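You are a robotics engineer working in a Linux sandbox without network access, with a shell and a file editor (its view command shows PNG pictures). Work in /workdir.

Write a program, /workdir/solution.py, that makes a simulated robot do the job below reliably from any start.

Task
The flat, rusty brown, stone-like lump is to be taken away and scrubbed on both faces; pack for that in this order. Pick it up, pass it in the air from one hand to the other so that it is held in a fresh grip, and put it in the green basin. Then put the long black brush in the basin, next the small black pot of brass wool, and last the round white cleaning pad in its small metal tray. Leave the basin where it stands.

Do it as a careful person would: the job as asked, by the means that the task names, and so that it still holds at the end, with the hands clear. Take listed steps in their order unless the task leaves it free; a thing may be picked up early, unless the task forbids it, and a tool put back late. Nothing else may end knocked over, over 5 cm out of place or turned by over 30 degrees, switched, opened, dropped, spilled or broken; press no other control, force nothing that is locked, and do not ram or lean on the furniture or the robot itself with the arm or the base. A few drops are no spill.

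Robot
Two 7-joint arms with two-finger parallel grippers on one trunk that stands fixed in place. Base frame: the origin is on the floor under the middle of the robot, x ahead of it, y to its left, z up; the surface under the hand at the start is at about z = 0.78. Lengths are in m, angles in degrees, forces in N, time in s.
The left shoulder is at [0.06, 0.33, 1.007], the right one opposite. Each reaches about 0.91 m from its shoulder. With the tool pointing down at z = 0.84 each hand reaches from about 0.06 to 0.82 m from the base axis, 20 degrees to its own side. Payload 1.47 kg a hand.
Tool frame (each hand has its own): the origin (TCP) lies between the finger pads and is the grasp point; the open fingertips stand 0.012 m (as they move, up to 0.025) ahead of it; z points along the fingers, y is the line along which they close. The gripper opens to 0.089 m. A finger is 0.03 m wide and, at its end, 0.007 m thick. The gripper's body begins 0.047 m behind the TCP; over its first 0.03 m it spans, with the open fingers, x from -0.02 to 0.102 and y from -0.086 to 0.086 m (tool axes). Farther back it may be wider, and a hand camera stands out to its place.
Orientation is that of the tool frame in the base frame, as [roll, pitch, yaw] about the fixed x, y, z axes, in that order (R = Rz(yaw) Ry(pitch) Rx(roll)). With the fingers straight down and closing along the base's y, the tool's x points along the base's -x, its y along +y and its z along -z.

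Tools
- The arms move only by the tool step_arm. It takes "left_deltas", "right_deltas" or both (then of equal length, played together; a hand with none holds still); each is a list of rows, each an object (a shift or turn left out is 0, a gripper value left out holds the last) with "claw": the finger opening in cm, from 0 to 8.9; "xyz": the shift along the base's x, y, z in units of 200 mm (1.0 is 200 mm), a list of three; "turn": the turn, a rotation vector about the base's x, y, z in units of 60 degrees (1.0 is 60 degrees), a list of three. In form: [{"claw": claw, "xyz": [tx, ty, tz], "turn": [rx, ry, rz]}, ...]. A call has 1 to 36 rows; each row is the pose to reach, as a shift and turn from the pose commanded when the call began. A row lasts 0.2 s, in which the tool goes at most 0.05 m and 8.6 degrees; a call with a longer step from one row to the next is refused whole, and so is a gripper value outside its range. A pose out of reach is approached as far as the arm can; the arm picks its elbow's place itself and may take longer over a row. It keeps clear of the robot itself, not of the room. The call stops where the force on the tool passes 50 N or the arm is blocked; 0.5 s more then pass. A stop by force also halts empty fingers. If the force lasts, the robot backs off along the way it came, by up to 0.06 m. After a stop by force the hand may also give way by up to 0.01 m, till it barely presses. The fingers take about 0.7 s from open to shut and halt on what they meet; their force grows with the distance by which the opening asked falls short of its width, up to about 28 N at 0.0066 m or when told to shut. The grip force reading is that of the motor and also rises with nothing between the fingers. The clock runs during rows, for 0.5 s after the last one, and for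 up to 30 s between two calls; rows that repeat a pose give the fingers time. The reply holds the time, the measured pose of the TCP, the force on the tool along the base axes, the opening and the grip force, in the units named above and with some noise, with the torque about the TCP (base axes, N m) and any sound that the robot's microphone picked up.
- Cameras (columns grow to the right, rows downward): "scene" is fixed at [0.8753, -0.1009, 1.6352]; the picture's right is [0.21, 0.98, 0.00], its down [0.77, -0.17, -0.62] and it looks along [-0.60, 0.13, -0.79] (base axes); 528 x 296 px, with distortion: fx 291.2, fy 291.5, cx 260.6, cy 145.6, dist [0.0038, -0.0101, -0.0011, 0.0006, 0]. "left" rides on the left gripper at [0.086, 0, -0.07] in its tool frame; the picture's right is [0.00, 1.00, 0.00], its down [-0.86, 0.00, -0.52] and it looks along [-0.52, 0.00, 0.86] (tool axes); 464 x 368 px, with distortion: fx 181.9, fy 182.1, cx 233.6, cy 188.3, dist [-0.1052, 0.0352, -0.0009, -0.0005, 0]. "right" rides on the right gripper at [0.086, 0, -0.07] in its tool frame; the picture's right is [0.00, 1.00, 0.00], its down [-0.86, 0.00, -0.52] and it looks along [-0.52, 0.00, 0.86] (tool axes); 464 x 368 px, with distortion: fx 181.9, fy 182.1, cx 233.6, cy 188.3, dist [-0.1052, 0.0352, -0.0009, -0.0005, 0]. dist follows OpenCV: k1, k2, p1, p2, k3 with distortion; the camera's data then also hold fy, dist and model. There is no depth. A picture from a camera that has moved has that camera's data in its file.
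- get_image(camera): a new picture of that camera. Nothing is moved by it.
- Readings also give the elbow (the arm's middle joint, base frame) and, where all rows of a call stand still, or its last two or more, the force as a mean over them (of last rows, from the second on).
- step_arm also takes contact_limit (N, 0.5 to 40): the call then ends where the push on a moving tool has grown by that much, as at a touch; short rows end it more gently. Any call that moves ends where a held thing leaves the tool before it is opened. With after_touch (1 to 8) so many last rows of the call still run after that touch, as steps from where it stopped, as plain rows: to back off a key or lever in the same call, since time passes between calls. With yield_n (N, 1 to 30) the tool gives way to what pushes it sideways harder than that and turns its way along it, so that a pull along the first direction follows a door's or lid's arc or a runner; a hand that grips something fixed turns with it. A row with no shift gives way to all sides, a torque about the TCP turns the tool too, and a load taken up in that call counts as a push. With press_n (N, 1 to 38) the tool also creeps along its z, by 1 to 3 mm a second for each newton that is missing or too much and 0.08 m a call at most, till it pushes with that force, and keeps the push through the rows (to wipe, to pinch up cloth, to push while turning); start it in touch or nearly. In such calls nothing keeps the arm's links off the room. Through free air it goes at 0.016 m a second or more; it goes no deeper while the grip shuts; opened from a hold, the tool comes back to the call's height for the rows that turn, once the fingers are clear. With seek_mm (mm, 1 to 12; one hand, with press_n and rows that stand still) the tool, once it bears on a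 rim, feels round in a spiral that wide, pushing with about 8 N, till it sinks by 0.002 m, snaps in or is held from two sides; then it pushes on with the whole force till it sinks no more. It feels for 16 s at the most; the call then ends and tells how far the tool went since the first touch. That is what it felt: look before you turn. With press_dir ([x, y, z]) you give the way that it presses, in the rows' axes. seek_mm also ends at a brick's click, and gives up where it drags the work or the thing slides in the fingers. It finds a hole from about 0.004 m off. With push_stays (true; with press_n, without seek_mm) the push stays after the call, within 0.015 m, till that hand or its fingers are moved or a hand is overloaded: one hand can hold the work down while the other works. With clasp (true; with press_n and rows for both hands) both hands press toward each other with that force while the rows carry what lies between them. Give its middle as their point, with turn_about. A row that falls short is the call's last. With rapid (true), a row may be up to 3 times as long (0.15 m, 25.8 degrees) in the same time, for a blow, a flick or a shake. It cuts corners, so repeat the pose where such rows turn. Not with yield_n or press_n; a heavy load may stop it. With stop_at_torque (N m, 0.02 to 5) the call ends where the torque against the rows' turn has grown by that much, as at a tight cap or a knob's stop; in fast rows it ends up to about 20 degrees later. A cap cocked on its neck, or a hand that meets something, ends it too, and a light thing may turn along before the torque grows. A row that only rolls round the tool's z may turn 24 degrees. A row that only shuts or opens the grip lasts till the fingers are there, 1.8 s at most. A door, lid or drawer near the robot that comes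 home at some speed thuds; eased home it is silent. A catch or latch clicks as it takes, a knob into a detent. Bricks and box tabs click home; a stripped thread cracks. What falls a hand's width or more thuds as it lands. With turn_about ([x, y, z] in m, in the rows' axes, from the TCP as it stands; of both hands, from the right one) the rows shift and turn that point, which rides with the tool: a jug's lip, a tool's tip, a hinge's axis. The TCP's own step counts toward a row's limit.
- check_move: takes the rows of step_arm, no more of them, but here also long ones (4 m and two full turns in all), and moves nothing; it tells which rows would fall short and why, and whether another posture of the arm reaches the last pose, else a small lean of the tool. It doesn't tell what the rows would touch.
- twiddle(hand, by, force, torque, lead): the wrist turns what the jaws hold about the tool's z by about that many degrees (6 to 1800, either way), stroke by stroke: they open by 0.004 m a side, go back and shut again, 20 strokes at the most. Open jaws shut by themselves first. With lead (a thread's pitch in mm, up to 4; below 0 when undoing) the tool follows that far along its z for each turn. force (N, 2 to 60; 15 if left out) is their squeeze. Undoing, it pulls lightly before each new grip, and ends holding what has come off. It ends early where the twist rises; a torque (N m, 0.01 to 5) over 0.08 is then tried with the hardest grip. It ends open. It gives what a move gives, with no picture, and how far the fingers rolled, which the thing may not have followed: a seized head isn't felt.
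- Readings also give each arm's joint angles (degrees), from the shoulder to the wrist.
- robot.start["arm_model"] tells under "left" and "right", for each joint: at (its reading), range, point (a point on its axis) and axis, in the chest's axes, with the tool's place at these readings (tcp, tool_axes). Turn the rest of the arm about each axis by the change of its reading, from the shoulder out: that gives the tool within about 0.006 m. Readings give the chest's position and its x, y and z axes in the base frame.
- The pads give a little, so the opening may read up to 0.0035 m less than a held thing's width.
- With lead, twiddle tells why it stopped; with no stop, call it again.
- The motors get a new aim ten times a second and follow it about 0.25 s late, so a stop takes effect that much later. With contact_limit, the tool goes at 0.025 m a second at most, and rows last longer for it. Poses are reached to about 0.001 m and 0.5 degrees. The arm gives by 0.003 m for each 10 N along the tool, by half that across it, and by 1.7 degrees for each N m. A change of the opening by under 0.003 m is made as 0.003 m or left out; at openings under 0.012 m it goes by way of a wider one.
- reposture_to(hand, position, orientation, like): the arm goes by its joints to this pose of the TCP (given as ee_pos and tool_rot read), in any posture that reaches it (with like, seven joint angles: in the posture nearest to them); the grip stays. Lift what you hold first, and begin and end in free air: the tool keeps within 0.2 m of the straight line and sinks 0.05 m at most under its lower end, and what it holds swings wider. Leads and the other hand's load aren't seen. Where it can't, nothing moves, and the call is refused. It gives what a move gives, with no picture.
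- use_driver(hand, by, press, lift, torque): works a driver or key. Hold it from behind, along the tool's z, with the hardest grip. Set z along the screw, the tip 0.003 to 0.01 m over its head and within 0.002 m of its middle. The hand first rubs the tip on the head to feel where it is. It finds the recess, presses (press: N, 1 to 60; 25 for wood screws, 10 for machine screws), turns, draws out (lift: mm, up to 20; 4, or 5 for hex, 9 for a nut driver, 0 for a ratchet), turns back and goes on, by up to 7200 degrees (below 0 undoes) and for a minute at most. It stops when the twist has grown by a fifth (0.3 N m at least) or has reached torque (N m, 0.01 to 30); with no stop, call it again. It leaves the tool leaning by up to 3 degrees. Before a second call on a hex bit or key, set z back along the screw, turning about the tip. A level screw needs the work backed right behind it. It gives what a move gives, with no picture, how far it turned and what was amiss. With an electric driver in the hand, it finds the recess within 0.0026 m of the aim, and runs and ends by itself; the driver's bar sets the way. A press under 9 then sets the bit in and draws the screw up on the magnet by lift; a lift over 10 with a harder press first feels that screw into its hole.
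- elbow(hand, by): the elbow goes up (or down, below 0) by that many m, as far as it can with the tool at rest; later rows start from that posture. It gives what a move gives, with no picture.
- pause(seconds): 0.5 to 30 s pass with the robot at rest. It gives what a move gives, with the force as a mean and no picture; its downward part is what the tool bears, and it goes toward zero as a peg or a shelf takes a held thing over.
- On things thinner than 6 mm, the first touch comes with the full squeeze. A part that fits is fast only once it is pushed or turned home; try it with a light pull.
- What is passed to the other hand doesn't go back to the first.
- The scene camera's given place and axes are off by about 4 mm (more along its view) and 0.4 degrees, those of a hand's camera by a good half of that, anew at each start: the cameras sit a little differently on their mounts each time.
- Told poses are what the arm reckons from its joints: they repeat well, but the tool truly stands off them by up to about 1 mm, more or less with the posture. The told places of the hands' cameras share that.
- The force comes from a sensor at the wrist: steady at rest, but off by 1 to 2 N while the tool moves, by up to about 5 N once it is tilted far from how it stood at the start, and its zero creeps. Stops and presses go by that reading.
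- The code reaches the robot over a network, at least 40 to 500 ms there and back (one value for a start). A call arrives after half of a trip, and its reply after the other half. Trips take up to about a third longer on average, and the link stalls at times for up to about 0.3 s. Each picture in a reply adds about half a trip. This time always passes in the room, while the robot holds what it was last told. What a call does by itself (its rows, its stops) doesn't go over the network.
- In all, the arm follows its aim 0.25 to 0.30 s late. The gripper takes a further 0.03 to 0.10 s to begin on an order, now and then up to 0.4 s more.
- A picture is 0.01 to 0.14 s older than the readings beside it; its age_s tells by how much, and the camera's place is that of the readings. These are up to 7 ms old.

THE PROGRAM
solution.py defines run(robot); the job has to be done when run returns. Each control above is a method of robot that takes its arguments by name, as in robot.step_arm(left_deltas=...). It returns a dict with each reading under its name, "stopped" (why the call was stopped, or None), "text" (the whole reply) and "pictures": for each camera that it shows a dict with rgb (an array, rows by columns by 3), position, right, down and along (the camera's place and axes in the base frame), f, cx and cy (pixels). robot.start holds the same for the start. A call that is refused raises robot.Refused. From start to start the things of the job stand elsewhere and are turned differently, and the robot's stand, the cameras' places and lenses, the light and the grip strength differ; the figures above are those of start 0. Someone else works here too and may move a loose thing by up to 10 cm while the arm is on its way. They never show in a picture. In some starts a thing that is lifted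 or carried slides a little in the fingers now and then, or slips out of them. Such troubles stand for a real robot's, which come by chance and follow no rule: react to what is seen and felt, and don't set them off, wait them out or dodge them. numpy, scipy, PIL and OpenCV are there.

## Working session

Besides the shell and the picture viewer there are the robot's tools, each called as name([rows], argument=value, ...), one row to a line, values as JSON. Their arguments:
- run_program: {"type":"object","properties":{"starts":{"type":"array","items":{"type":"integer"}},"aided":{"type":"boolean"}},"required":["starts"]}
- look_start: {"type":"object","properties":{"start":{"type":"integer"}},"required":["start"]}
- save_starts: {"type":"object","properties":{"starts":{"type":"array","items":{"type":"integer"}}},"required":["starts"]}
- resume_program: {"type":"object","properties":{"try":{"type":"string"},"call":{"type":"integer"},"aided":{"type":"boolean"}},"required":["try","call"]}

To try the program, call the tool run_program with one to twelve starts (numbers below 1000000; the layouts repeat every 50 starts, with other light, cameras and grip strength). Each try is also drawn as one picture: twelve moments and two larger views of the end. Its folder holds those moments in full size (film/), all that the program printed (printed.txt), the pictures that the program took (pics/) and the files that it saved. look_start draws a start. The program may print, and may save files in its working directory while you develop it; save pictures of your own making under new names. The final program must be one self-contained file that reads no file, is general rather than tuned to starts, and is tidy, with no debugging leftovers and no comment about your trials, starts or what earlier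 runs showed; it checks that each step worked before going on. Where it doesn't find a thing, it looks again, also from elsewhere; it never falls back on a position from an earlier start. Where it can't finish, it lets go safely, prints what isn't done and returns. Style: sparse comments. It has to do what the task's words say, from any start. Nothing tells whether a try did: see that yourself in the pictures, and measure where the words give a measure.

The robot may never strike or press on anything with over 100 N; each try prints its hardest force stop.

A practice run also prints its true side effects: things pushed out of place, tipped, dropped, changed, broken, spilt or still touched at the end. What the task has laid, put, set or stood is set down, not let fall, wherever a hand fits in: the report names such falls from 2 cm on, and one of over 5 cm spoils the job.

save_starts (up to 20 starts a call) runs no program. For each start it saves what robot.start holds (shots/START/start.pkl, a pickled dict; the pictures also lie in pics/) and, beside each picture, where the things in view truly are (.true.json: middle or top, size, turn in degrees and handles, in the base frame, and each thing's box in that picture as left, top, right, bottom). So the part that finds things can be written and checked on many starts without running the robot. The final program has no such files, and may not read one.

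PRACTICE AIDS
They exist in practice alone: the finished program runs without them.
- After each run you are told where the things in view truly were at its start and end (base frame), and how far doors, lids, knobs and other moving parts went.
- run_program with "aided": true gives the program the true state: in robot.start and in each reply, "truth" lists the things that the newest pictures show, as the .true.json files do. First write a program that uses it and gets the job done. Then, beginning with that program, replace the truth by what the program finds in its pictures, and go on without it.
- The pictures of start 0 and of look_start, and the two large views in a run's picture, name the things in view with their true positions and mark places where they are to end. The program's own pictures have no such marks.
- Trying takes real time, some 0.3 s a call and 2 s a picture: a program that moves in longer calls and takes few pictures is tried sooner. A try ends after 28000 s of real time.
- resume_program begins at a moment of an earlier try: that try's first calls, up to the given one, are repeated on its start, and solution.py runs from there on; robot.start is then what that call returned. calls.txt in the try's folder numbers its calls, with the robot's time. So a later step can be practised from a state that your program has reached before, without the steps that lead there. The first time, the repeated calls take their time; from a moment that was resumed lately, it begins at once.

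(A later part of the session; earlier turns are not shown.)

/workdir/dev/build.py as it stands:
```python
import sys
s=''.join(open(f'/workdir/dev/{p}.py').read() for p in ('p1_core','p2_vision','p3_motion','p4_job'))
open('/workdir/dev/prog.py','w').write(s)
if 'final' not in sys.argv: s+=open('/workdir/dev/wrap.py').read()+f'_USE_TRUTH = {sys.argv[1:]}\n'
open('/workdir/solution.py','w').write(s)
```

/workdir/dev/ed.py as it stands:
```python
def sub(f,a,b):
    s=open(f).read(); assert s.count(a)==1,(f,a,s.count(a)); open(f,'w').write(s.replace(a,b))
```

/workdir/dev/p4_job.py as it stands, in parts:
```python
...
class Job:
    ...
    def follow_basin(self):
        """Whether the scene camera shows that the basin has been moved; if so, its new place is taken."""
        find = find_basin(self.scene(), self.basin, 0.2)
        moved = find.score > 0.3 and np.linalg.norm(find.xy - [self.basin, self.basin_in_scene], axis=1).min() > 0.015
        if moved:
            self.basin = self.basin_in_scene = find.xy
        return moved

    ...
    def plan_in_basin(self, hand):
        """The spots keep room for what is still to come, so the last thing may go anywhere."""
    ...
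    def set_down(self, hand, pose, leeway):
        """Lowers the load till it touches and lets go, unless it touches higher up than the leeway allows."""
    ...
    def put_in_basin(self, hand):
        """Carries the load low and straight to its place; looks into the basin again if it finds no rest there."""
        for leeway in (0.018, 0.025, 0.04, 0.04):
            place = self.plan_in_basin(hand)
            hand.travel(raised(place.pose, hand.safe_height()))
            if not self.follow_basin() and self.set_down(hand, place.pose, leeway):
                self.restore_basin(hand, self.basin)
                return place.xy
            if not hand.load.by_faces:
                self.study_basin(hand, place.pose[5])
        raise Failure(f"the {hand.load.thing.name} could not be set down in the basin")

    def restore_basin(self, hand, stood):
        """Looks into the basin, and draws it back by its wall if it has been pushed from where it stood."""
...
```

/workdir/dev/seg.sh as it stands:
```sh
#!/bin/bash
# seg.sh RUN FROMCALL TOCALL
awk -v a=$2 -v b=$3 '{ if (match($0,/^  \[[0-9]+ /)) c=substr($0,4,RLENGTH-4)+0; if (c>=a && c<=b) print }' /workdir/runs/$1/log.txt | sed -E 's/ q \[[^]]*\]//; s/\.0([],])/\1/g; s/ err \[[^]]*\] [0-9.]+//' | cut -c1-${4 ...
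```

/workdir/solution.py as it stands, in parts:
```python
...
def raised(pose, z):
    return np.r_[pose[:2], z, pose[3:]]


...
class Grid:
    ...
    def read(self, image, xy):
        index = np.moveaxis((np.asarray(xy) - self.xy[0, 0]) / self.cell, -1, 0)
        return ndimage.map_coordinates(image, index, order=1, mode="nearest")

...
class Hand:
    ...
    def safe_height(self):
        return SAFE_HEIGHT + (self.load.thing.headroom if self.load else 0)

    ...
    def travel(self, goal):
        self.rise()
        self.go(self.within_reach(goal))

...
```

```bash
cd /workdir/dev; ./seg.sh 058_start564 30 80; cat forced.py; cat forced_full.py
```

```text
  [30 70s] l [0.322, -0.017, 0.99] [0, -75, 0]  w 0.0455 F [0.5, 0, -0.2]  
  [31 72s] l [0.322, -0.099, 0.968] [0, -75, 0]  w 0.0455 F [0.4, 0.2, 0] IN [-1, -2, 88] tilt 16 yaw -140 
  pic 8 right take_over call 32
  pic 9 left take_over call 33
  held: shift [0.2, 0.5, 2.7] turn [0.4, -0.7, -0.2] agree 0.94 ('ERR', [3.4, -1.1, 0.9], 16, 16)
  [34 74s] l [0.322, -0.104, 0.965] [0, -74, 0]  w 0.0455 F [0.4, 0.1, -0.1] IN [-1, 1, 83] tilt 16 yaw -140 
  [35 78s] l [0.322, -0.171, 0.946] [0, -74, 0] T w 0.0455 F [0.3, -0.1, -0.1] IN [-1, 1, 13] tilt 16 yaw -140 
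  squeeze left 0.0236 25.6 [0.3, -0.6, 1.6]
  [39 83s] r [0.321, -0.207, 1.009] [0, 15, -90]  w 0.0887 F [-0.3, 0.2, -0.1] IN [-5, -1, 71] tilt 17 yaw -50 
  [40 87s] r [0.32, -0.47, 1.1] [0, 0, -28]  w 0.0887 F [0, 0.2, 0.2]  
PUT_IN_BASIN rusty lump
  [41 88s] l [0.323, -0.171, 0.965] [0, -74, 0]  w 0.0236 F [0.1, 0.3, -9.1] IN [-2, 1, 13] tilt 17 yaw -140 
  [42 92s] l [0.343, 0.077, 0.965] [0, -48, 0]  w 0.0236 F [0.3, -0.3, -9.1] IN [-2, 0, 13] tilt 42 yaw -147 
  pic 10 scene follow_basin call 43
  follow False
  [44 94s] l [0.343, 0.077, 0.965] [0, -48, 0]  w 0.0236 F [0.4, -0.2, -9.2] IN [-1, 1, 13] tilt 43 yaw -147 
  [45 96s] l [0.343, 0.077, 0.851] [0, -48, 0]  w 0.0236 F [0.1, -0.1, -8.7] IN [-2, 1, 13] tilt 42 yaw -147 
forced release at 0.03
  MOVED call 46 basin [0.34, 0.13, 0.833] -> [0.34, 0.123, 0.833] d 0.007 yaw 90.0 -> 90.0 tilt 0
  SLID call 47 t 97-99 left rusty lump [-0, -11, 49] -> [-0, -8, 50] tilt 51 -> 53 z 0.812 w 0.0281 
  squeeze left 0.0252 25.9 [0.3, 3, -0.4]
  [50 103s] l [0.344, 0.078, 0.965] [0, -48, 0]  w 0.0252 F [0.2, 0.1, -9.2] IN [-0, -6, 51] tilt 54 yaw -131 
  [51 105s] l [0.343, 0.077, 0.965] [0, -48, 0]  w 0.0252 F [0.4, -0.2, -8.9] IN [-0, -6, 50] tilt 53 yaw -131 
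  [52 110s] l [0.343, 0.077, 0.866] [0, -48, 0] T w 0.0252 F [0.1, 0, -9.1] IN [0, -7, 51] tilt 53 yaw -131 
  MOVED call 53 basin [0.34, 0.12, 0.833] -> [0.34, 0.112, 0.833] d 0.008 yaw 90.0 -> 90.0 tilt 0
  [53 113s] l [0.343, 0.077, 0.809] [0, -48, 0] T w 0.0232 F [0.3, 0.9, -9] IN [0, -1, 52] tilt 43 yaw -126 stopped in row 12 (left hand): the force on the tool changed by as muc
  [54 116s] l [0.344, 0.077, 0.965] [-0, -48, 0]  w 0.0232 F [0.2, -0.3, -9.3] IN [-0, -1, 52] tilt 43 yaw -127 
  [55 117s] l [0.343, 0.077, 0.965] [0, -48, 0]  w 0.0232 F [0.4, -0.3, -9.1] IN [-1, -1, 51] tilt 44 yaw -126 
  pic 11 scene follow_basin call 56
  follow True
  [57 119s] l [0.347, 0.061, 0.965] [0, -48, 0]  w 0.0232 F [0.1, 0, -9.1] IN [-0, -0, 52] tilt 43 yaw -127 
  pic 12 scene follow_basin call 58
  follow False
  [59 121s] l [0.347, 0.061, 0.965] [0, -48, 0]  w 0.0232 F [0.2, 0.1, -9] IN [-0, -0, 52] tilt 43 yaw -127 
  MOVED call 60 basin [0.34, 0.112, 0.833] -> [0.341, 0.105, 0.833] d 0.007 yaw 90.0 -> 91.0 tilt 0
  [60 126s] l [0.347, 0.061, 0.866] [0, -48, 0] T w 0.0232 F [0.3, 0.6, -8.8] IN [-1, -1, 51] tilt 44 yaw -126 
  MOVED call 61 basin [0.341, 0.105, 0.833] -> [0.343, 0.095, 0.833] d 0.010 yaw 91.0 -> 91.0 tilt 0
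  [61 129s] l [0.347, 0.061, 0.809] [0, -48, 0] T w 0.0232 F [0.2, -0.1, -8.3] IN [-1, -0, 51] tilt 42 yaw -128 stopped in row 13 (left hand): the force on the tool changed by as muc
  [62 133s] l [0.348, 0.094, 0.858] [0, -48, 0]  w 0.0796 F [0.4, -0.3, -0.2] IN [-2, -1, 91] tilt 0 yaw -126 
  [63 135s] l [0.348, 0.117, 0.878] [0, -48, 0]  w 0.0796 F [0.2, -0.4, -0.3]  
  [64 137s] l [0.347, 0.117, 0.935] [0, -48, 0]  w 0.0796 F [0.4, 0, -0.1]  
  [65 141s] l [0.328, 0.124, 1.02] [0, 0, -38]  w 0.0796 F [0.2, -0.1, -0.3]  
  pic 13 left study_basin call 66
  basin [0.342, 0.094] [-1, -1] taken cm2 53.24
the basin was pushed 1.8 cm aside; drawing it back
  [68 146s] l [0.352, 0.188, 0.935] [0, 0, -96]  w 0.02 F [0, 0.1, -0.1]  
  [69 151s] l [0.352, 0.188, 0.849] [0, 0, -96] T w 0.02 F [0, -0.2, -0.1]  
  MOVED call 70 rusty scrap iron lump [0.347, 0.027, 0.796] -> [0.349, 0.044, 0.796] d 0.017 yaw -126.0 -> -126.0 tilt 0
  MOVED call 70 basin [0.343, 0.095, 0.833] -> [0.346, 0.112, 0.833] d 0.017 yaw 91.0 -> 91.0 tilt 0
  [70 155s] l [0.356, 0.22, 0.849] [0, 0, -96] T w 0.02 F [-0.6, -5.3, 2.6]  
  [71 156s] l [0.356, 0.203, 0.851] [0, -0, -97]  w 0.02 F [-0.1, 0.2, -0.1]  
  [72 158s] l [0.354, 0.206, 0.935] [-0, -0, -96]  w 0.02 F [0.1, 0, -0.4]  
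  [73 162s] l [0.33, 0.122, 1.02] [0, 0, -38]  w 0.02 F [-0.1, 0.1, -0.2]  
  pic 14 left study_basin call 74
  basin [0.345, 0.112] [-0.6, 0.1] taken cm2 53.0
  gained True 53.0
PACK black brush
PICK black brush
  [75 165s] l [0.611, 0.082, 1.023] [20, -9, -24]  w 0.02 F [0.3, 0.1, -0.2]  
  pic 15 left survey call 77
  find black brush pic 15 score 1.00 [0.619, -0.013] ang 93 roll 0 ERR [-0.6, 2] yaw -0.6 tilt 0
  grip ('left', [0.617, 0.023, 0.805], [0, -0, -87], ('ASIDE', [0.008, -0.029, 0]))
  [78 172s] l [0.617, 0.023, 0.935] [0, -0, -87]  w 0.0887 F [0.2, -0.1, -0.2]  
  pic 16 left look_closely call 79
  find black brush pic 16 score 0.97 [0.619, -0.017] ang 94 roll 0 ERR [-0.7, -1.9] yaw -0.2 tilt 0
  grip ('left', [0.617, 0.015, 0.805], [0, -0, -86], ('ASIDE', [0.008, -0.029, 0]))
CLOSE_ON black brush

_set_down = Job.set_down
def _forced(self, hand, pose, leeway):
    if hand.load.by_faces and not _WAS.get('forced'):
        _WAS['forced'] = True
        k = int(round(abs(self.robot.start['left_ee_pos'][0]) * 1e4 + abs(self.robot.start['right_ee_pos'][1]) * 1e4)) % 4
        up = (0.012, 0.04, 0.08, 0.14)[k]
        hand.travel(raised(pose, hand.safe_height()))
        hand.go(shifted(pose, up * UP))
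        print('forced release at', up)
        hand.step([{"claw": 2.7}]); hand.step([{}] * 4)
        hand.check_load()
    return _set_down(self, hand, pose, leeway)
Job.set_down = _forced
def _work(self):
    self.right.unfold(); self.left.unfold(); self.locate_basin()
    self.pack(self.to_do[0]); self.left.park(); self.right.park()
Job.work = _work

_set_down = Job.set_down
def _forced(self, hand, pose, leeway):
    if hand.load.by_faces and not _WAS.get('forced'):
        _WAS['forced'] = True
        k = int(round(abs(self.robot.start['left_ee_pos'][0]) * 1e4 + abs(self.robot.start['right_ee_pos'][1]) * 1e4)) % 4
        up = (0.03, 0.06, 0.1, 0.14)[k]
        hand.travel(raised(pose, hand.safe_height()))
        hand.go(shifted(pose, up * UP))
        print('forced release at', up)
        hand.step([{"claw": 2.7}]); hand.step([{}] * 4)
        hand.check_load()
    return _set_down(self, hand, pose, leeway)
Job.set_down = _forced
```

```bash
cd /workdir; grep -h "MOVED" runs/*/log.txt | awk '{ for(i=1;i<=NF;i++) if($i=="d") d=$(i+1); name=""; for(i=4;i<=NF && $i !~ /^\[/;i++) name=name" "$i; if (d>0.03) print name }' | sort | uniq -c; echo; grep -H "MOVED.*basin" runs/*/log.txt | awk '{ for(i=1;i<=NF;i++) if($i=="d") d=$(i+1); if (d>0.03) print }' | cut -c1-170; grep "\[53 " runs/058_start564/log.txt | cut -c1-600
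```

```text
      9  alcohol pad
     22  basin
     32  battery
     10  brass wool tip cleaner
      7  flux brush
     14  insulation offcut
      1  lid
      1  rosin tin
     37  rusty scrap iron lump
      1  solder reel
     12  thick cable offcut

runs/026_start133/log.txt:  MOVED call 38 basin [0.34, 0.08, 0.833] -> [0.348, 0.146, 0.833] d 0.066 yaw 90.0 -> 94.0 tilt 0
runs/032_start367/log.txt:  MOVED call 29 basin [0.333, 0.119, 0.85] -> [0.335, 0.148, 0.84] d 0.031 yaw 93.0 -> 92.0 tilt 3
runs/032_start367/log.txt:  MOVED call 39 basin [0.33, 0.147, 0.86] -> [0.329, 0.207, 0.866] d 0.060 yaw 94.0 -> 94.0 tilt 19
runs/055_start548/log.txt:  MOVED call 70 basin [0.34, 0.13, 0.833] -> [0.341, 0.094, 0.833] d 0.036 yaw 90.0 -> 88.0 tilt 0
runs/055_start551/log.txt:  MOVED call 45 basin [0.34, 0.13, 0.833] -> [0.345, 0.078, 0.833] d 0.052 yaw 90.0 -> 83.0 tilt 0
runs/057_start547/log.txt:  MOVED call 38 basin [0.34, 0.18, 0.833] -> [0.287, 0.18, 0.833] d 0.053 yaw 90.0 -> 84.0 tilt 0
runs/057_start547/log.txt:  MOVED call 51 basin [0.287, 0.18, 0.833] -> [0.341, 0.177, 0.833] d 0.054 yaw 84.0 -> 85.0 tilt 0
runs/057_start550/log.txt:  MOVED call 38 basin [0.34, 0.13, 0.833] -> [0.325, 0.097, 0.833] d 0.036 yaw 90.0 -> 84.0 tilt 0
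runs/057_start550/log.txt:  MOVED call 51 basin [0.325, 0.097, 0.833] -> [0.339, 0.13, 0.833] d 0.036 yaw 84.0 -> 82.0 tilt 0
runs/057_start553/log.txt:  MOVED call 39 basin [0.34, 0.13, 0.833] -> [0.407, 0.057, 0.833] d 0.099 yaw 90.0 -> 115.0 tilt 0
runs/057_start553/log.txt:  MOVED call 51 basin [0.407, 0.057, 0.833] -> [0.344, 0.128, 0.833] d 0.095 yaw 115.0 -> 114.0 tilt 0
runs/058_start550/log.txt:  MOVED call 38 basin [0.34, 0.13, 0.833] -> [0.393, 0.094, 0.833] d 0.064 yaw 90.0 -> 101.0 tilt 0
runs/058_start550/log.txt:  MOVED call 51 basin [0.393, 0.094, 0.833] -> [0.341, 0.129, 0.833] d 0.063 yaw 101.0 -> 101.0 tilt 0
runs/058_start553/log.txt:  MOVED call 39 basin [0.34, 0.13, 0.833] -> [0.41, -0.017, 0.833] d 0.163 yaw 90.0 -> 113.0 tilt 0
runs/058_start553/log.txt:  MOVED call 52 basin [0.41, -0.017, 0.833] -> [0.378, 0.045, 0.833] d 0.070 yaw 113.0 -> 111.0 tilt 0
runs/058_start553/log.txt:  MOVED call 53 basin [0.378, 0.045, 0.833] -> [0.336, 0.128, 0.833] d 0.093 yaw 111.0 -> 110.0 tilt 0
runs/058_start558/log.txt:  MOVED call 38 basin [0.34, 0.18, 0.833] -> [0.378, 0.168, 0.833] d 0.040 yaw 90.0 -> 101.0 tilt 0
runs/058_start558/log.txt:  MOVED call 51 basin [0.378, 0.168, 0.833] -> [0.343, 0.176, 0.833] d 0.036 yaw 101.0 -> 99.0 tilt 0
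runs/058_start559/log.txt:  MOVED call 56 basin [0.34, 0.08, 0.833] -> [0.382, -0.007, 0.833] d 0.097 yaw 90.0 -> 105.0 tilt 0
runs/058_start559/log.txt:  MOVED call 68 basin [0.382, -0.007, 0.833] -> [0.337, 0.076, 0.833] d 0.094 yaw 105.0 -> 101.0 tilt 0
runs/058_start560/log.txt:  MOVED call 38 basin [0.34, 0.18, 0.833] -> [0.335, 0.147, 0.833] d 0.033 yaw 90.0 -> 88.0 tilt 0
runs/058_start560/log.txt:  MOVED call 51 basin [0.335, 0.147, 0.833] -> [0.342, 0.181, 0.833] d 0.035 yaw 88.0 -> 88.0 tilt 0
  [53 113s] l [0.343, 0.077, 0.809] [0.0, -48.0, 0.0] T err [0.6, 0.7, 34.3] 0.1 w 0.0232 q [4.0, -8.0, 20.0, 157.0, 85.0, 46.0, -47.0] F [0.3, 0.9, -9.0] IN [0.0, -1.0, 52.0] tilt 43 yaw -126 stopped in row 12 (left hand): the force on the tool changed by as muc
```

```bash
cd /workdir/dev; cat p2_vision.py
```

```text
# ---------------------------------------------------------------- the things

@dataclass
class Find:
    """Where a thing lies. Roll is its turn about its own length; 180 is upside down."""
    score: float
    xy: np.ndarray
    angle: float = 0.0
    roll: float = 0.0

    @property
    def axes(self):
        return about(UP, self.angle) @ about([1, 0, 0], self.roll)


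@dataclass
class Hold:
    """A way to grip from above. The nudge, made just before closing, turns a straight side flush with a finger."""
    xy: np.ndarray
    yaw: float
    cost: float = 0.0
    nudge: np.ndarray = None

    def distance(self, other):
        """How far a finger would have to move from one to the other, roughly."""
        return np.hypot(np.linalg.norm(self.xy - other.xy), wrap(self.yaw - other.yaw) / 1000)


def greenness(red):
    return ramp(red, -0.2, -0.5)


def rustiness(view):
    """How well each pixel fits the lump's colour; the basin throws green light on what lies in it."""
    _, red, blue = view.smooth_tones()
    rust = ramp(red, 0.05, 0.13) * ramp(red, 0.6, 0.45) * ramp(blue, -0.3, -0.2)
    return np.where(view.in_basin, ramp(red, -0.35, -0.15), rust).astype(np.float32)


def not_basin(view):
    return np.where(view.in_basin, 1 - greenness(view.smooth_tones()[1]), 0.5).astype(np.float32)


def find_basin(view, near, half):
    """The middle of the green rim; the score is the share of the rim that is seen."""
    radius, band = RIM_RADIUS, 0.012
    grid = Grid(near, half + radius + band, 0.002)
    _, red, _, seen = view.colours(at_height(grid.xy, RIM_TOP - 0.004))
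    green = (greenness(red) - 0.5) * seen
    score = grid.mean(green, radius, radius - band) - grid.mean(green, radius + band, radius)
    score[np.abs(grid.xy - near).max(axis=-1) > half] = 0
    index = np.unravel_index(score.argmax(), score.shape)
    return Find(float(score[index]), grid.xy[index])


def mapped(view, grid, mask):
    """The cells that show in the masked pixels, and the cells that are in sight."""
    points = at_height(grid.xy, TABLE + 0.01)
    taken = view.sample(mask.astype(np.float32), points) > 0.5
    return ndimage.binary_opening(taken, np.ones((2, 2))), view.sample(view.clear, points) > 0.99


def clutter(view, grid):
    """The cells where something other than bare bench or basin shows, and the cells that are in sight."""
    bright, red, blue = view.smooth_tones()
    off_colour = np.hypot(red, 0.7 * blue)
    plain = (off_colour < 0.04) & (view.clear > 0) & ~view.in_basin
    level = np.median(bright[plain]) if plain.any() else np.median(bright)
    thin = cv2.morphologyEx(bright, cv2.MORPH_BLACKHAT, np.ones((11, 11), np.uint8)) > 0.3
    bare = (off_colour < 0.07) & (blue - red < 0.06) & (bright > level - 0.6) & ~thin
    bare |= view.in_basin & (greenness(red) > 0.5)
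    return mapped(view, grid, ~bare)


def wires(view, grid, body):
    """The cells where something thin and bright shows on the bench, and where it goes on over this body."""
    glint = cv2.morphologyEx(view.smooth_tones()[0], cv2.MORPH_TOPHAT, np.ones((5, 5), np.uint8)) > 0.06
    labels, _ = ndimage.label(glint & ~view.in_basin & (view.clear > 0), np.ones((3, 3)))
    lengths = np.bincount(labels.ravel(), ~view.cover(body).ravel())
    return view.sample(np.float32((labels > 0) & (lengths[labels] >= 8)), at_height(grid.xy, TABLE + 0.022)) > 0.4


class Ground:
    """The room that is left between the things on the bench or in the basin."""

    def __init__(self, grid, taken):
        self.grid = grid
        self.room = np.ones(taken.shape)
        if taken.any():
            self.room = (ndimage.distance_transform_edt(~taken) - ndimage.distance_transform_edt(taken)) * grid.cell

    def clearance(self, points):
        low = points[..., 2] < TABLE + 0.036
        return np.where(low, self.grid.read(self.room, points[..., :2]), 1).min(axis=-1)


class BasinFloor(Ground):
    """A thing had better graze the thin brush than be wedged between the bulky ones."""

    def __init__(self, grid, taken):
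        super().__init__(grid, taken)
        bulky = Ground(grid, ndimage.binary_opening(taken, grid.radii(0.014) < 0.0145))
        self.room = np.minimum(bulky.room, self.room + 0.005)


class Thing:
    """Sizes are in m; spot is the place meant for it in the basin, tips the height of the fingertips in a grip."""

    touch, sure, headroom = 4.0, 0.6, 0.0
    spot_angle = None
    plain_from_afar, fell_at = True, None

    def bears(self, lean):
        """Whether a hand that leans so far can carry it."""
        return True

    def may_have_tumbled(self, xy):
        return self.fell_at is not None and np.linalg.norm(xy - self.fell_at) < 0.22

    def fits(self, width):
        """Whether jaws that stand this far apart have it between them."""
        return self.widths[0] < width < self.widths[1]

    def search(self, view, near, half, least):
        """The finds that score this much at least, the best first. Only what has fallen is sought in the basin."""
        finds = [find for find in self.find(view, near, half)
                 if find.score > least and find.xy[0] > BENCH_EDGE and np.abs(find.xy - near).max() < half + 0.02
                 and (self.fell_at is not None or view.level(find.xy) == TABLE)]
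        return sorted(finds, key=lambda find: -find.score)

    def footprint(self, find, grown=0.0):
        return find.xy + circle(self.radius + grown)

    def body(self, find, level, grown=0.0):
        return prism(self.footprint(find, grown), level, level + self.height)

    def holds(self, find):
        return [Hold(find.xy, yaw) for yaw in range(-180, 180, 10)]

    def tip_height(self, find):
        return self.tips

    def review(self, load, view, pose):
        """Corrects the load by a picture of it in the hand, where that matters."""


class Lump(Thing):
    name = "rusty lump"
    height, width, opening = 0.024, 0.081, OPEN
    touch = 13.0  # more than its weight, so that a jolt in the fingers doesn't pass for a touch
    widths = 0.076, 0.0865
    area, headroom = 0.0047, 0.03
    spot = 0.05 * heading(PASSING)
    OUTLINE = np.array([(-40.4, -19.4), (-44.5, 7), (-20.2, 34.6), (25.1, 29.7),
                        (44.5, -3.7), (33, -25.5), (20.6, -38.7)]) / 1000
    WIDEST = 0.0065
    CORNERS = np.vstack([at_height(OUTLINE * 0.87, 0.012), at_height(OUTLINE, WIDEST),
                         at_height(OUTLINE * 0.65, -0.012)])
    # Where jaws hold it in balance: the bearing of a straight side, the shift along that side, and a cost.
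    SIDES = (139.3, 0.003, 0.0), (28.5, -0.007, 1.2)

    def bears(self, lean):
        return -16 <= lean <= 9

    def frame(self, find, level):
        return at_height(find.xy, level + self.height / 2), find.axes

    def corners(self, centre, axes):
        return self.CORNERS @ axes.T + centre

    def footprint(self, find, grown=0.0):
        outline = self.OUTLINE * (1 + grown / 0.037) * [1, -1 if find.roll else 1]
        edges = np.linspace(outline, np.roll(outline, -1, axis=0), 4, endpoint=False).reshape(-1, 2)
        return find.xy + edges @ spin(find.angle).T

    def holds(self, find):
        centre, axes = self.frame(find, TABLE)
        options = []
        for side, shift, cost in self.SIDES:
            span = self.OUTLINE @ heading(side)
            middle = heading(side) * (span.max() + span.min()) / 2 + heading(side - 90) * shift
            normal = (axes @ np.r_[heading(side), 0])[:2]
            options += [Hold((centre + axes @ np.r_[middle, 0])[:2], bearing(normal) + turn, cost, -0.004 * normal)
                        for turn in (-90, 90)]
        return options

    def tip_height(self, find):
        return 0.0005 if find.roll else 0.004

    def find(self, view, near, half):
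        grid = Grid(near, half + 0.06, 0.003)
        rust = view.sample(rustiness(view) * view.clear, at_height(grid.xy, TABLE + 0.018))
        score = grid.mean(rust, 0.036) - grid.mean(rust, 0.065, 0.052)
        peaks = grid.peaks(score, 0.06, 0.3, most=3)
        return [self.fit_lying(view, grid.xy[index]) for _, index in peaks]

    def fit_lying(self, view, xy):
        match = Silhouettes([view.toward(xy)], rustiness)

        def corners(x, roll):
            return self.corners(*self.frame(Find(0, xy + x[:2] / 1000, x[2], roll), view.level(xy)))

        def refine(x, roll):
            fit = optimize.minimize(lambda y: -match.within(corners(y, roll)), x, method="Nelder-Mead",
                                    options={"initial_simplex": x + np.vstack([np.zeros(3), np.diag([2, 2, 5])]),
                                             "xatol": 0.1, "fatol": 1})
            return fit.fun, fit.x, roll

        guesses = [(np.array([0.0, 0.0, angle]), roll) for angle in range(0, 360, 30) for roll in (0, 180)]
        _, x, roll = min((refine(*guess) for guess in guesses), key=lambda fit: fit[0])
        return Find(match.agreement(corners(x, roll)), xy + x[:2] / 1000, x[2], roll)

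    def fit_held(self, views, centre, axes, tool):
        """Corrects its place in a hand with these axes, where it can slide and swing between the pads."""
        match = Silhouettes(views, rustiness)
        spread = np.array([10, 1.5, 6, 2, 25, 2.0])
        area = match.area_of(self.corners(centre, axes))

        def frame(x):
            return centre + tool @ x[:3] / 1000, Rotation.from_rotvec(tool @ x[3:], degrees=True).as_matrix() @ axes

        def misfit(x):
            return 0.002 * np.sum((x / spread) ** 2) - match.within(self.corners(*frame(x))) / area

        fits = [optimize.minimize(misfit, [0, 0, 0, 0, swing, 0], method="Powell", options={"xtol": 0.01})
                for swing in (0, -30, 30)]
        best = frame(min(fits, key=lambda fit: fit.fun).x)
        return *best, match.agreement(self.corners(*best))


class Silhouettes:
    """Compares the outline of a convex body with the pixels of some views that have its colour."""

    def __init__(self, views, likeness):
        self.views = views
        self.masks = [likeness(view) for view in views]
        self.sums = [np.cumsum((2 * mask - 1) * view.clear, axis=1) for mask, view in zip(self.masks, views)]

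    def within(self, points):
        """Fitting pixels less other ones inside the outline, summed along its edge by Green's theorem."""
        total = 0.0
        for view, sums in zip(self.views, self.sums):
            hull = cv2.convexHull(view.project(points).astype(np.float32))[:, 0]
            sides = np.roll(hull, -1, axis=0) - hull
            edge = hull[:, None] + sides[:, None] * np.linspace(0.025, 0.975, 20, dtype=np.float32)[:, None]
            values = cv2.remap(sums, edge[..., 0] - 0.5, edge[..., 1], cv2.INTER_LINEAR, None, cv2.BORDER_REPLICATE)
            total += float(values.mean(axis=1) @ sides[:, 1])
        return total

    def area_of(self, points):
        return max(1.0, sum(float(view.clear[view.cover(points)].sum()) for view in self.views))

    def agreement(self, points):
        around = points + 0.3 * (points - points.mean(axis=0))
        shared = union = 0.0
        for view, mask in zip(self.views, self.masks):
            inside, near = view.cover(points), view.cover(around)
            shared += (mask * view.clear)[inside].sum()
            union += view.clear[inside].sum() + (mask * view.clear)[near & ~inside].sum()
        return float(shared / max(union, 1.0))


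class Brush(Thing):
    name = "black brush"
    height, width, opening, tips = 0.018, 0.012, 0.02, 0.0008
    sure, plain_from_afar = 0.52, False
    area, headroom = 0.0015, 0.06
    spot, spot_angle = np.array([-0.055, 0.0]), 89.0
    LENGTH, HEAD, TO_TUFTS = 0.15, 0.036, 0.117
    # For each roll: the handle's width and height, and how far aside of it the bristles stand.
    LYING = {0: (0.012, 0.006, 0.0), 90: (0.006, 0.012, -0.009), -90: (0.006, 0.012, 0.009), 180: (0.012, 0.012, None)}
    # Places along it with their costs. The flat handle gives little hold, so the pads best take in some bristles.
    GRIPS = ((0.036, 0.0), (0.032, 0.4), (0.05, 0.5), (0.063, 0.8), (-0.03, 1.0), (-0.042, 1.1), (0.018, 1.2),
             (-0.018, 1.3), (-0.054, 1.5), (0.0, 1.8))

    def footprint(self, find, grown=0.0):
        along = np.linspace(-self.LENGTH / 2 - grown, self.LENGTH / 2 + grown, 16)
        return find.xy + box(along, [-0.006 - grown, 0.006 + grown], [0])[:, :2] @ spin(find.angle).T

    def holds(self, find):
        """The longer end points toward the hand's camera where the wrist allows."""
        return [Hold(find.xy + offset * heading(find.angle), find.angle + 180 * (offset > 0) + turn, cost + turn / 200)
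                for offset, cost in self.GRIPS if offset < 0.02 or abs(find.roll) != 90 for turn in (0, 180)]

    def fits(self, width):
        return 0.0045 < width < 0.0072 or 0.0095 < width < 0.016

    def review(self, load, view, pose):
        """Notes how far its tail has swung down between the pads, from its outline against the basin."""
        width, top, _ = self.LYING[load.find.roll]
        if (load.find.xy - load.pose[:2]) @ heading(load.pose[5]) < 0.01:
            return
        handle = box([-self.LENGTH / 2, self.LENGTH / 2], [-width / 2, width / 2], [0, top])
        handle = in_tool(handle @ about(UP, load.pose[5]).T + at_height(load.find.xy, load.level), load.pose)
        pivot = np.array([0, 0, tip_reach(width)])
        match = Silhouettes([view], not_basin)
        area = match.area_of(placed(handle, pose))

        def fit(swing):
            return match.within(placed((handle - pivot) @ about([0, 1, 0], swing) + pivot, pose)) / area - swing / 2000

        swing = max(range(0, 91, 5), key=fit)
        load.swing = swing if swing > 30 else 0

    def find(self, view, near, half):
        """Searches for the straight black handle, then for the end that bears the bristles."""
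        grid = Grid(near, half + 0.08, 0.002)
        bright, _, _, seen = view.colours(at_height(grid.xy, TABLE + 0.006))
        around = cv2.morphologyEx(bright, cv2.MORPH_CLOSE, (grid.radii(0.014) < 0.0145).astype(np.uint8))
        dark = (ramp(around - bright, 0.1, 0.4) * seen).astype(np.float32)
        angles, cells, scores = np.arange(0, 180, 5), Grid([0, 0], 0.08, grid.cell).xy, []
        bare = (self.LENGTH - self.HEAD) / 2
        for angle in angles:
            along, across = np.abs(np.moveaxis(cells @ spin(angle), -1, 0))
            bar = (along < bare) & (across < 0.005)
            border = (along < bare) & (abs(across - 0.012) < 0.003)
            ends = (abs(along - bare - 0.012) < 0.007) & (across < 0.008)
            kernel = bar / bar.sum() - 0.5 * border / border.sum() - 0.5 * ends / ends.sum()
            scores.append(cv2.filter2D(dark, -1, kernel.astype(np.float32)))
        best = np.argmax(scores, axis=0)
        peaks = grid.peaks(np.max(scores, axis=0), 0.04, 0.25, most=16)
        return [self.fit(view, grid.xy[index], angles[best[index]]) for _, index in peaks]

    def strip(self, view, origin, angle, along, across, height):
        """Colours at these distances along (rows) and across (columns) a line."""
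        points = origin + box(along, across, [0])[:, :2].reshape(len(along), -1, 2) @ spin(angle).T
        return view.visible_colours(at_height(points, view.level(origin) + height))

    def fit(self, view, middle, angle):
        def misfit(x, width, top):
            bright = self.strip(view, middle + x[0] * across, angle + x[1], np.linspace(-0.045, 0.045, 24),
                                np.outer([-1, 1], width / 2 + np.array([0.002, -0.002])).ravel(), top)[0]
            return -np.tanh(2 * (bright[:, ::2] - bright[:, 1::2]).filled(0.1)).mean()

        across, finds = heading(angle + 90) / 1000, []
        for roll in self.LYING if self.may_have_tumbled(middle) else [0]:
            shift, turn = optimize.minimize(misfit, [0, 0], self.LYING[roll][:2], "Nelder-Mead",
                                            options={"initial_simplex": [[0, 0], [2, 0], [0, 2]], "xatol": 0.1}).x
            finds += [self.rate(view, middle + shift * across, angle + turn + end, roll) for end in (0, 180)]
        return max(finds, key=lambda find: find.score)

    def end(self, view, middle, angle, roll):
        """Where the dark handle begins on a line, and how sharply."""
        width, top, _ = self.LYING[roll]
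        along = np.arange(-0.11 if roll else -0.09, -0.025, 0.001)
        core = self.strip(view, middle, angle, along, [-width / 4, 0, width / 4], top)[0].mean(axis=1)
        drop = ((core[:-8] + core[2:-6] - core[6:-2] - core[8:]) / 2).filled(0)
        return middle + along[drop.argmax() + 4] * heading(angle), ramp(drop.max(), 0.05, 0.25)

    def tail(self, view, middle, angle, roll):
        """Where the tail end is, and how surely. Where it doesn't show, it is reckoned from the head."""
        tail, sharp = self.end(view, middle, angle, roll)
        if not roll:
            along = np.arange(0, 0.09, 0.001)
            core = self.strip(view, middle, angle, along, [-0.003, 0, 0.003], 0.006)[0].mean(axis=1)
            tufts = np.ma.filled(core > core[:20].mean() + 0.3, False)
            shade = np.ma.masked_where(np.cumsum(tufts) > 0, core - 5 * along).argmin()
            reckoned = middle + (along[shade] - self.TO_TUFTS) * heading(angle)
            in_sight = self.strip(view, reckoned, angle, [-0.012], [0], 0.006)[0].count()
            return (tail, sharp) if in_sight or sharp > 0.9 else (reckoned, 0.7 * tufts.any())
        head, sharp_head = self.end(view, middle, angle + 180, roll)
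        whole = min(sharp, sharp_head) * ramp(abs(np.linalg.norm(head - tail) - self.LENGTH), 0.02, 0.01)
        if roll == 180 or whole > 0.7:
            return tail, whole
        return head - self.LENGTH * heading(angle), 0.7 * sharp_head

    def rate(self, view, middle, angle, roll):
        """How well the picture fits a brush that lies along this line, with its head toward this angle."""
        width, top, aside = self.LYING[roll]
        across = np.linspace(-0.013, 0.013, 27)
        tail, sharp = self.tail(view, middle, angle, roll)
        find = Find(0.0, tail + self.LENGTH / 2 * heading(angle), angle, roll)
        bright, red, blue = self.strip(view, tail, angle, np.linspace(0.006, 0.102, 17), across, top)
        head, cream, _ = self.strip(view, tail, angle, np.linspace(0.121, 0.147, 14), across + (aside or 0), 0.013)
        if min(bright[:, 6:21].count(), head[:, 6:21].count()) < 70:
            return find
        black = bright[:, 10:17].min(axis=1)
        flank = np.ma.array([bright[:, :4].max(axis=1), bright[:, -4:].max(axis=1)]).mean(axis=0)
        dark = ramp((flank[:, None] - bright) / np.maximum(flank - black, 0.2)[:, None], 0.35, 0.65)
        excess, centre = dark.sum(axis=1) / 1000 - width, (dark * across).sum(axis=1) / np.maximum(dark.sum(axis=1), 1)
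        bend = np.ma.median(np.abs(centre - np.ma.median(centre)))
        marks = [sharp, ramp(excess, -0.004, -0.0012).mean() ** 2, ramp(excess, 0.009, 0.005).mean(),
                 ramp(np.ma.median(flank - black), 0.15, 0.4), ramp((blue - red)[:, 11:16].mean(), 0.02, 0.1)]
        tufts = np.abs(head[:, 7:20] - (head[:, 3:16] + head[:, 11:24]) / 2).mean(axis=1)
        warmth, pallor = cream[:, 9:18].mean(axis=1), head[:, 9:18].mean(axis=1) - np.ma.median(black)
        warmer = warmth - np.ma.median(cream[:, [0, 1, 2, -3, -2, -1]], axis=1)
        bristly = (ramp(warmer, 0.0, 0.012).filled(1) * ramp(warmth, 0.09, 0.06) * ramp(pallor, 0.1, 0.3)).mean()
        bristly = ramp(bristly, 0.2, 0.8) * ramp(np.ma.median(tufts), 0.015, 0.045)
        marks.append(0.7 if aside is None else 0.45 + 0.55 * bristly)
        score = np.prod([np.ma.filled(mark, 0.5) for mark in marks])
        # On the bench it has to be told from cables, in the basin only from shadows.
        if view.level(middle) == TABLE:
            score *= ramp(bend, 0.0016, 0.0007)
        else:
            score = score ** 0.4 * (ramp(red, -0.6, -0.35) * ramp(blue - red, 0.03, 0.1))[:, 12:15].mean()
        find.score = float(np.ma.filled(score, 0))
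        return find


class Disc(Thing):
    """A round thing, found by the colour of its face."""

    @property
    def area(self):
        return np.pi * self.radius ** 2

    def find(self, view, near, half):
        grid = Grid(near, half + 0.045, max(0.001, half / 200))
        bright, red, blue, seen = view.colours(at_height(grid.xy, view.level(near) + self.face))
        score = self.likeness(grid, bright, red, blue, seen)
        places = [grid.xy[index] for _, index in grid.peaks(score, 0.04, 0.2, most=6)]
        finds = [Find(float(self.rate(view, xy)), xy) for xy in places]
        if self.fell_at is not None:
            finds += [find for find in self.overturned(grid, red, blue, seen) if self.may_have_tumbled(find.xy)]
        return finds

    def overturned(self, grid, red, blue, seen):
        """Upside down, it is a colourless disc."""
        grey = ramp(blue - red, 0.04, 0.09) * ramp(blue - red, 0.4, 0.3) * seen
        edge = grid.mean(grey, self.radius - 0.001, self.radius - 0.005)
        edge -= grid.mean(grey, self.radius + 0.007, self.radius + 0.003)
        score = edge * grid.mean(grey, self.radius - 0.005) ** 2
        return [Find(0.9 * share, grid.xy[index], roll=180) for share, index in grid.peaks(score, 0.04, 0.3)]

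    def rings(self, view, xy, radii, height):
        points = xy + np.multiply.outer(radii, circle(1, 32))
        return view.visible_colours(at_height(points, view.level(xy) + height))


class Pot(Disc):
    name = "pot of brass wool"
    radius, height, width, opening, tips = 0.034, 0.03, 0.0675, 0.086, 0.013
    widths = 0.062, 0.072
    spot = np.array([0.0, 0.047])
    face = 0.024

    def brass(self, red, blue):
        return ramp(blue, -0.12, -0.28) * ramp(red, 0.28, 0.21) * ramp(red, -0.1, 0.0)

    def likeness(self, grid, bright, red, blue, seen):
        brass = self.brass(red, blue) * seen
        return grid.mean(brass, 0.027) - grid.mean(brass, 0.038, 0.027)

    def rate(self, view, xy):
        wool, red, blue = self.rings(view, xy, np.linspace(0.004, 0.022, 10), self.face)
        rim = self.rings(view, xy, np.linspace(0.029, 0.034, 6), self.height)[0].min(axis=0)
        if min(wool.count() / wool.size, rim.count() / rim.size) < 0.5:
            return 0.0
        outside = self.rings(view, xy, [0.033], self.height)
        darker = ramp(wool.mean() - rim, 0.0, 0.2) * (1 - self.brass(*outside[1:])[0])
        return self.brass(red, blue).mean() * darker.mean() ** 2


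class Pad(Disc):
    name = "cleaning pad"
    radius, height, width, opening, tips = 0.028, 0.013, 0.0555, 0.07, 0.001
    widths = 0.05, 0.06
    spot = np.array([0.066, 0.014])
    face = 0.013

    def whiteness(self, red, blue):
        """White is a little bluer than the bench, also in the basin's green light."""
        return ramp(blue - red, 0.03, 0.06) * ramp(blue - red, 0.22, 0.16) * ramp(red, -0.25, -0.15)

    def likeness(self, grid, bright, red, blue, seen):
        around = cv2.morphologyEx(bright, cv2.MORPH_OPEN, np.ones((round(0.06 / grid.cell),) * 2, np.uint8))
        white = self.whiteness(red, blue) * ramp(bright - around, 0.1, 0.25) * seen
        plain = grid.mean(bright ** 2, 0.022) - grid.mean(bright, 0.022) ** 2
        return grid.mean(white, 0.026) - grid.mean(white, 0.034, 0.026) - np.sqrt(np.abs(plain))

    def rate(self, view, xy):
        face, red, blue = self.rings(view, xy, np.linspace(0.002, 0.019, 10), self.face)
        edge = self.rings(view, xy, np.arange(0.02, 0.039, 0.001), self.face)[0]
        step = (edge[:-6] - edge[6:]).max(axis=0)
        if min(face.count() / face.size, step.count() / step.size) < 0.5:
            return 0.0
        edged = ramp(step, 0.04, 0.12).mean()
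        return self.whiteness(red, blue).mean() * ramp(face.std(), 0.17, 0.06) * edged ** 2
```

```bash
cd /workdir/dev; python - <<'E'
from ed import sub
sub('p4_job.py','''        for leeway in (0.018, 0.025, 0.04, 0.04):
            place = self.plan_in_basin(hand)
            hand.travel(raised(place.pose, hand.safe_height()))
            if not self.follow_basin() and self.set_down(hand, place.pose, leeway):
                self.restore_basin(hand, self.basin)
                return place.xy
''','''        stood = None
        for leeway in (0.018, 0.025, 0.04, 0.04):
            place = self.plan_in_basin(hand)
            hand.travel(raised(place.pose, hand.safe_height()))
            if not self.follow_basin():
                stood = self.basin if stood is None else stood
                if self.set_down(hand, place.pose, leeway):
                    self.restore_basin(hand, stood)
                    return place.xy
''')
E
python build.py final; cp ../solution.py final_v3.py; mkdir -p bak12; cp p?_*.py bak12/; awk 'length>120' ../solution.py | wc -l; python -m pyflakes ../solution.py 2>&1 | head; python -c "import ast;ast.parse(open('/workdir/solution.py').read())"; grep -n "print(\|open(" ../solution.py; diff final_v2.py final_v3.py; cat proof.py
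```

```text
0
python3.13: No module named pyflakes
466:    def footprint(self, find, grown=0.0):
470:        return prism(self.footprint(find, grown), level, level + self.height)
506:    def footprint(self, find, grown=0.0):
611:    def footprint(self, find, grown=0.0):
1115:                print(f"{slip}; fetching it again")
1149:                print(f"While clearing up, {failure}.")
1534:            print(f"the basin was pushed {100 * np.linalg.norm(back):.1f} cm aside; drawing it back")
1584:        print("All four things are in the basin.")
1586:        print(f"Stopped: {failure}. Left undone: {', '.join(thing.name for thing in job.to_do) or 'nothing'}.")
484c484,485
<     height, width, opening, touch = 0.024, 0.081, OPEN, 12.0
---
>     height, width, opening = 0.024, 0.081, OPEN
>     touch = 13.0  # more than its weight, so that a jolt in the fingers doesn't pass for a touch
967a969,970
>         if self.load and self.job.reading[self.side + "_gripper_force"] < 8:
>             self.squeeze()
1116a1120,1122
>                 stood = self.basin
>                 if isinstance(thing, Lump) and (self.passed or self.follow_basin()):
>                     self.restore_basin(self.use(self.left), stood)
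1270,1271c1276,1277
<                     lean_cost = 0.4 * (lean != 0) + abs(lean) / 30 + 1.5 * (not thing.bears(lean))
<                     options.append((cost + lean_cost, hand, hold, lean))
---
>                     dragging = 0 if thing.bears(lean) else 1.5 if level == TABLE else 6
>                     options.append((cost + 0.4 * (lean != 0) + abs(lean) / 30 + dragging, hand, hold, lean))
1497,1498c1503
<         touch = 5 if hand.load.by_faces else hand.load.thing.touch
<         way = hand.load.way_down(pose)
---
>         touch, way = hand.load.thing.touch, hand.load.way_down(pose)
1501c1506
<         touched = not all(hand.move(stage, touch if stage is way[-1] else 5) for stage in way)
---
>         touched = not all(hand.move(stage, touch if stage is way[-1] else touch + 1) for stage in way)
1508a1514
>         stood = None
1512,1514c1518,1522
<             if not self.follow_basin() and self.set_down(hand, place.pose, leeway):
<                 self.study_basin(hand)
<                 return place.xy
---
>             if not self.follow_basin():
>                 stood = self.basin if stood is None else stood
>                 if self.set_down(hand, place.pose, leeway):
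>                     self.restore_basin(hand, stood)
>                     return place.xy
1517a1526,1545
> 
>     def restore_basin(self, hand, stood):
>         """Looks into the basin, and draws it back by its wall if it has been pushed from where it stood."""
>         self.study_basin(hand)
>         for _ in range(3):
>             back = stood - self.basin
>             if np.linalg.norm(back) < 0.012:
>                 return
>             print(f"the basin was pushed {100 * np.linalg.norm(back):.1f} cm aside; drawing it back")
>             way, facing = heading(bearing(back)), hand.facing(self.basin)
>             start = make_pose([*(self.basin + 0.095 * way), FLOOR + 0.065],
>                               facing + np.clip(wrap(bearing(-back) - facing), -150, 150))
>             slack = basin_gap(placed(tip_points(0.02), start), self.basin, True).min()
>             hand.open_to(0.02)
>             hand.travel(raised(start, SAFE_HEIGHT))
>             if hand.move(start, touch=5):
>                 hand.move(shifted(start, [*(back + slack * way), 0]), touch=25)
>                 self.basin = self.basin + hand.pose[:2] - start[:2] - slack * way
>                 hand.go(shifted(hand.pose, [*(-0.015 * way), 0]))
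>             self.study_basin(hand)
import sys,glob,os,json,numpy as np
from PIL import Image, ImageDraw
# per try: the left camera at the hand-over, then each look into the basin
rows=[]
for d in sorted(glob.glob(f'/workdir/runs/{sys.argv[1]}_start*')):
    P=sorted(glob.glob(d+'/pics/*.json')); ims=[]; hand=None
    for p in P:
        if 'scene' in p or '/000_' in p: continue
        j=json.load(open(p)); pos,al=np.array(j['position']),np.array(j['along'])
        if 'left' in p and al[2]>-0.75 and pos[1]<0.1 and abs(pos[0]-0.33)<0.15 and not ims[1:]: hand=p
        elif abs(pos[2]-1.09)<0.02 and abs(pos[0]-0.4)<0.09 and 0<pos[1]<0.27 and al[2]>-0.9: ims.append(p)
    rows.append((d[-4:],[hand]+ims[-4:]))
S=118; n=(len(rows)+1)//2; o=Image.new('RGB',(2*5*S+10,n*S))
for k,(name,ps) in enumerate(rows):
    for c,p in enumerate(ps):
        if not p: continue
        im=Image.open(p[:-4]+'png').convert('RGB').crop((130,70,340,280) if c==0 else (150,25,320,195)).resize((S,S),Image.LANCZOS)
        o.paste(im,((k//n)*(5*S+10)+c*S,(k%n)*S))
    ImageDraw.Draw(o).text(((k//n)*(5*S+10)+2,(k%n)*S+2),name,fill='yellow')
o.save('/workdir/view/a.png')
```

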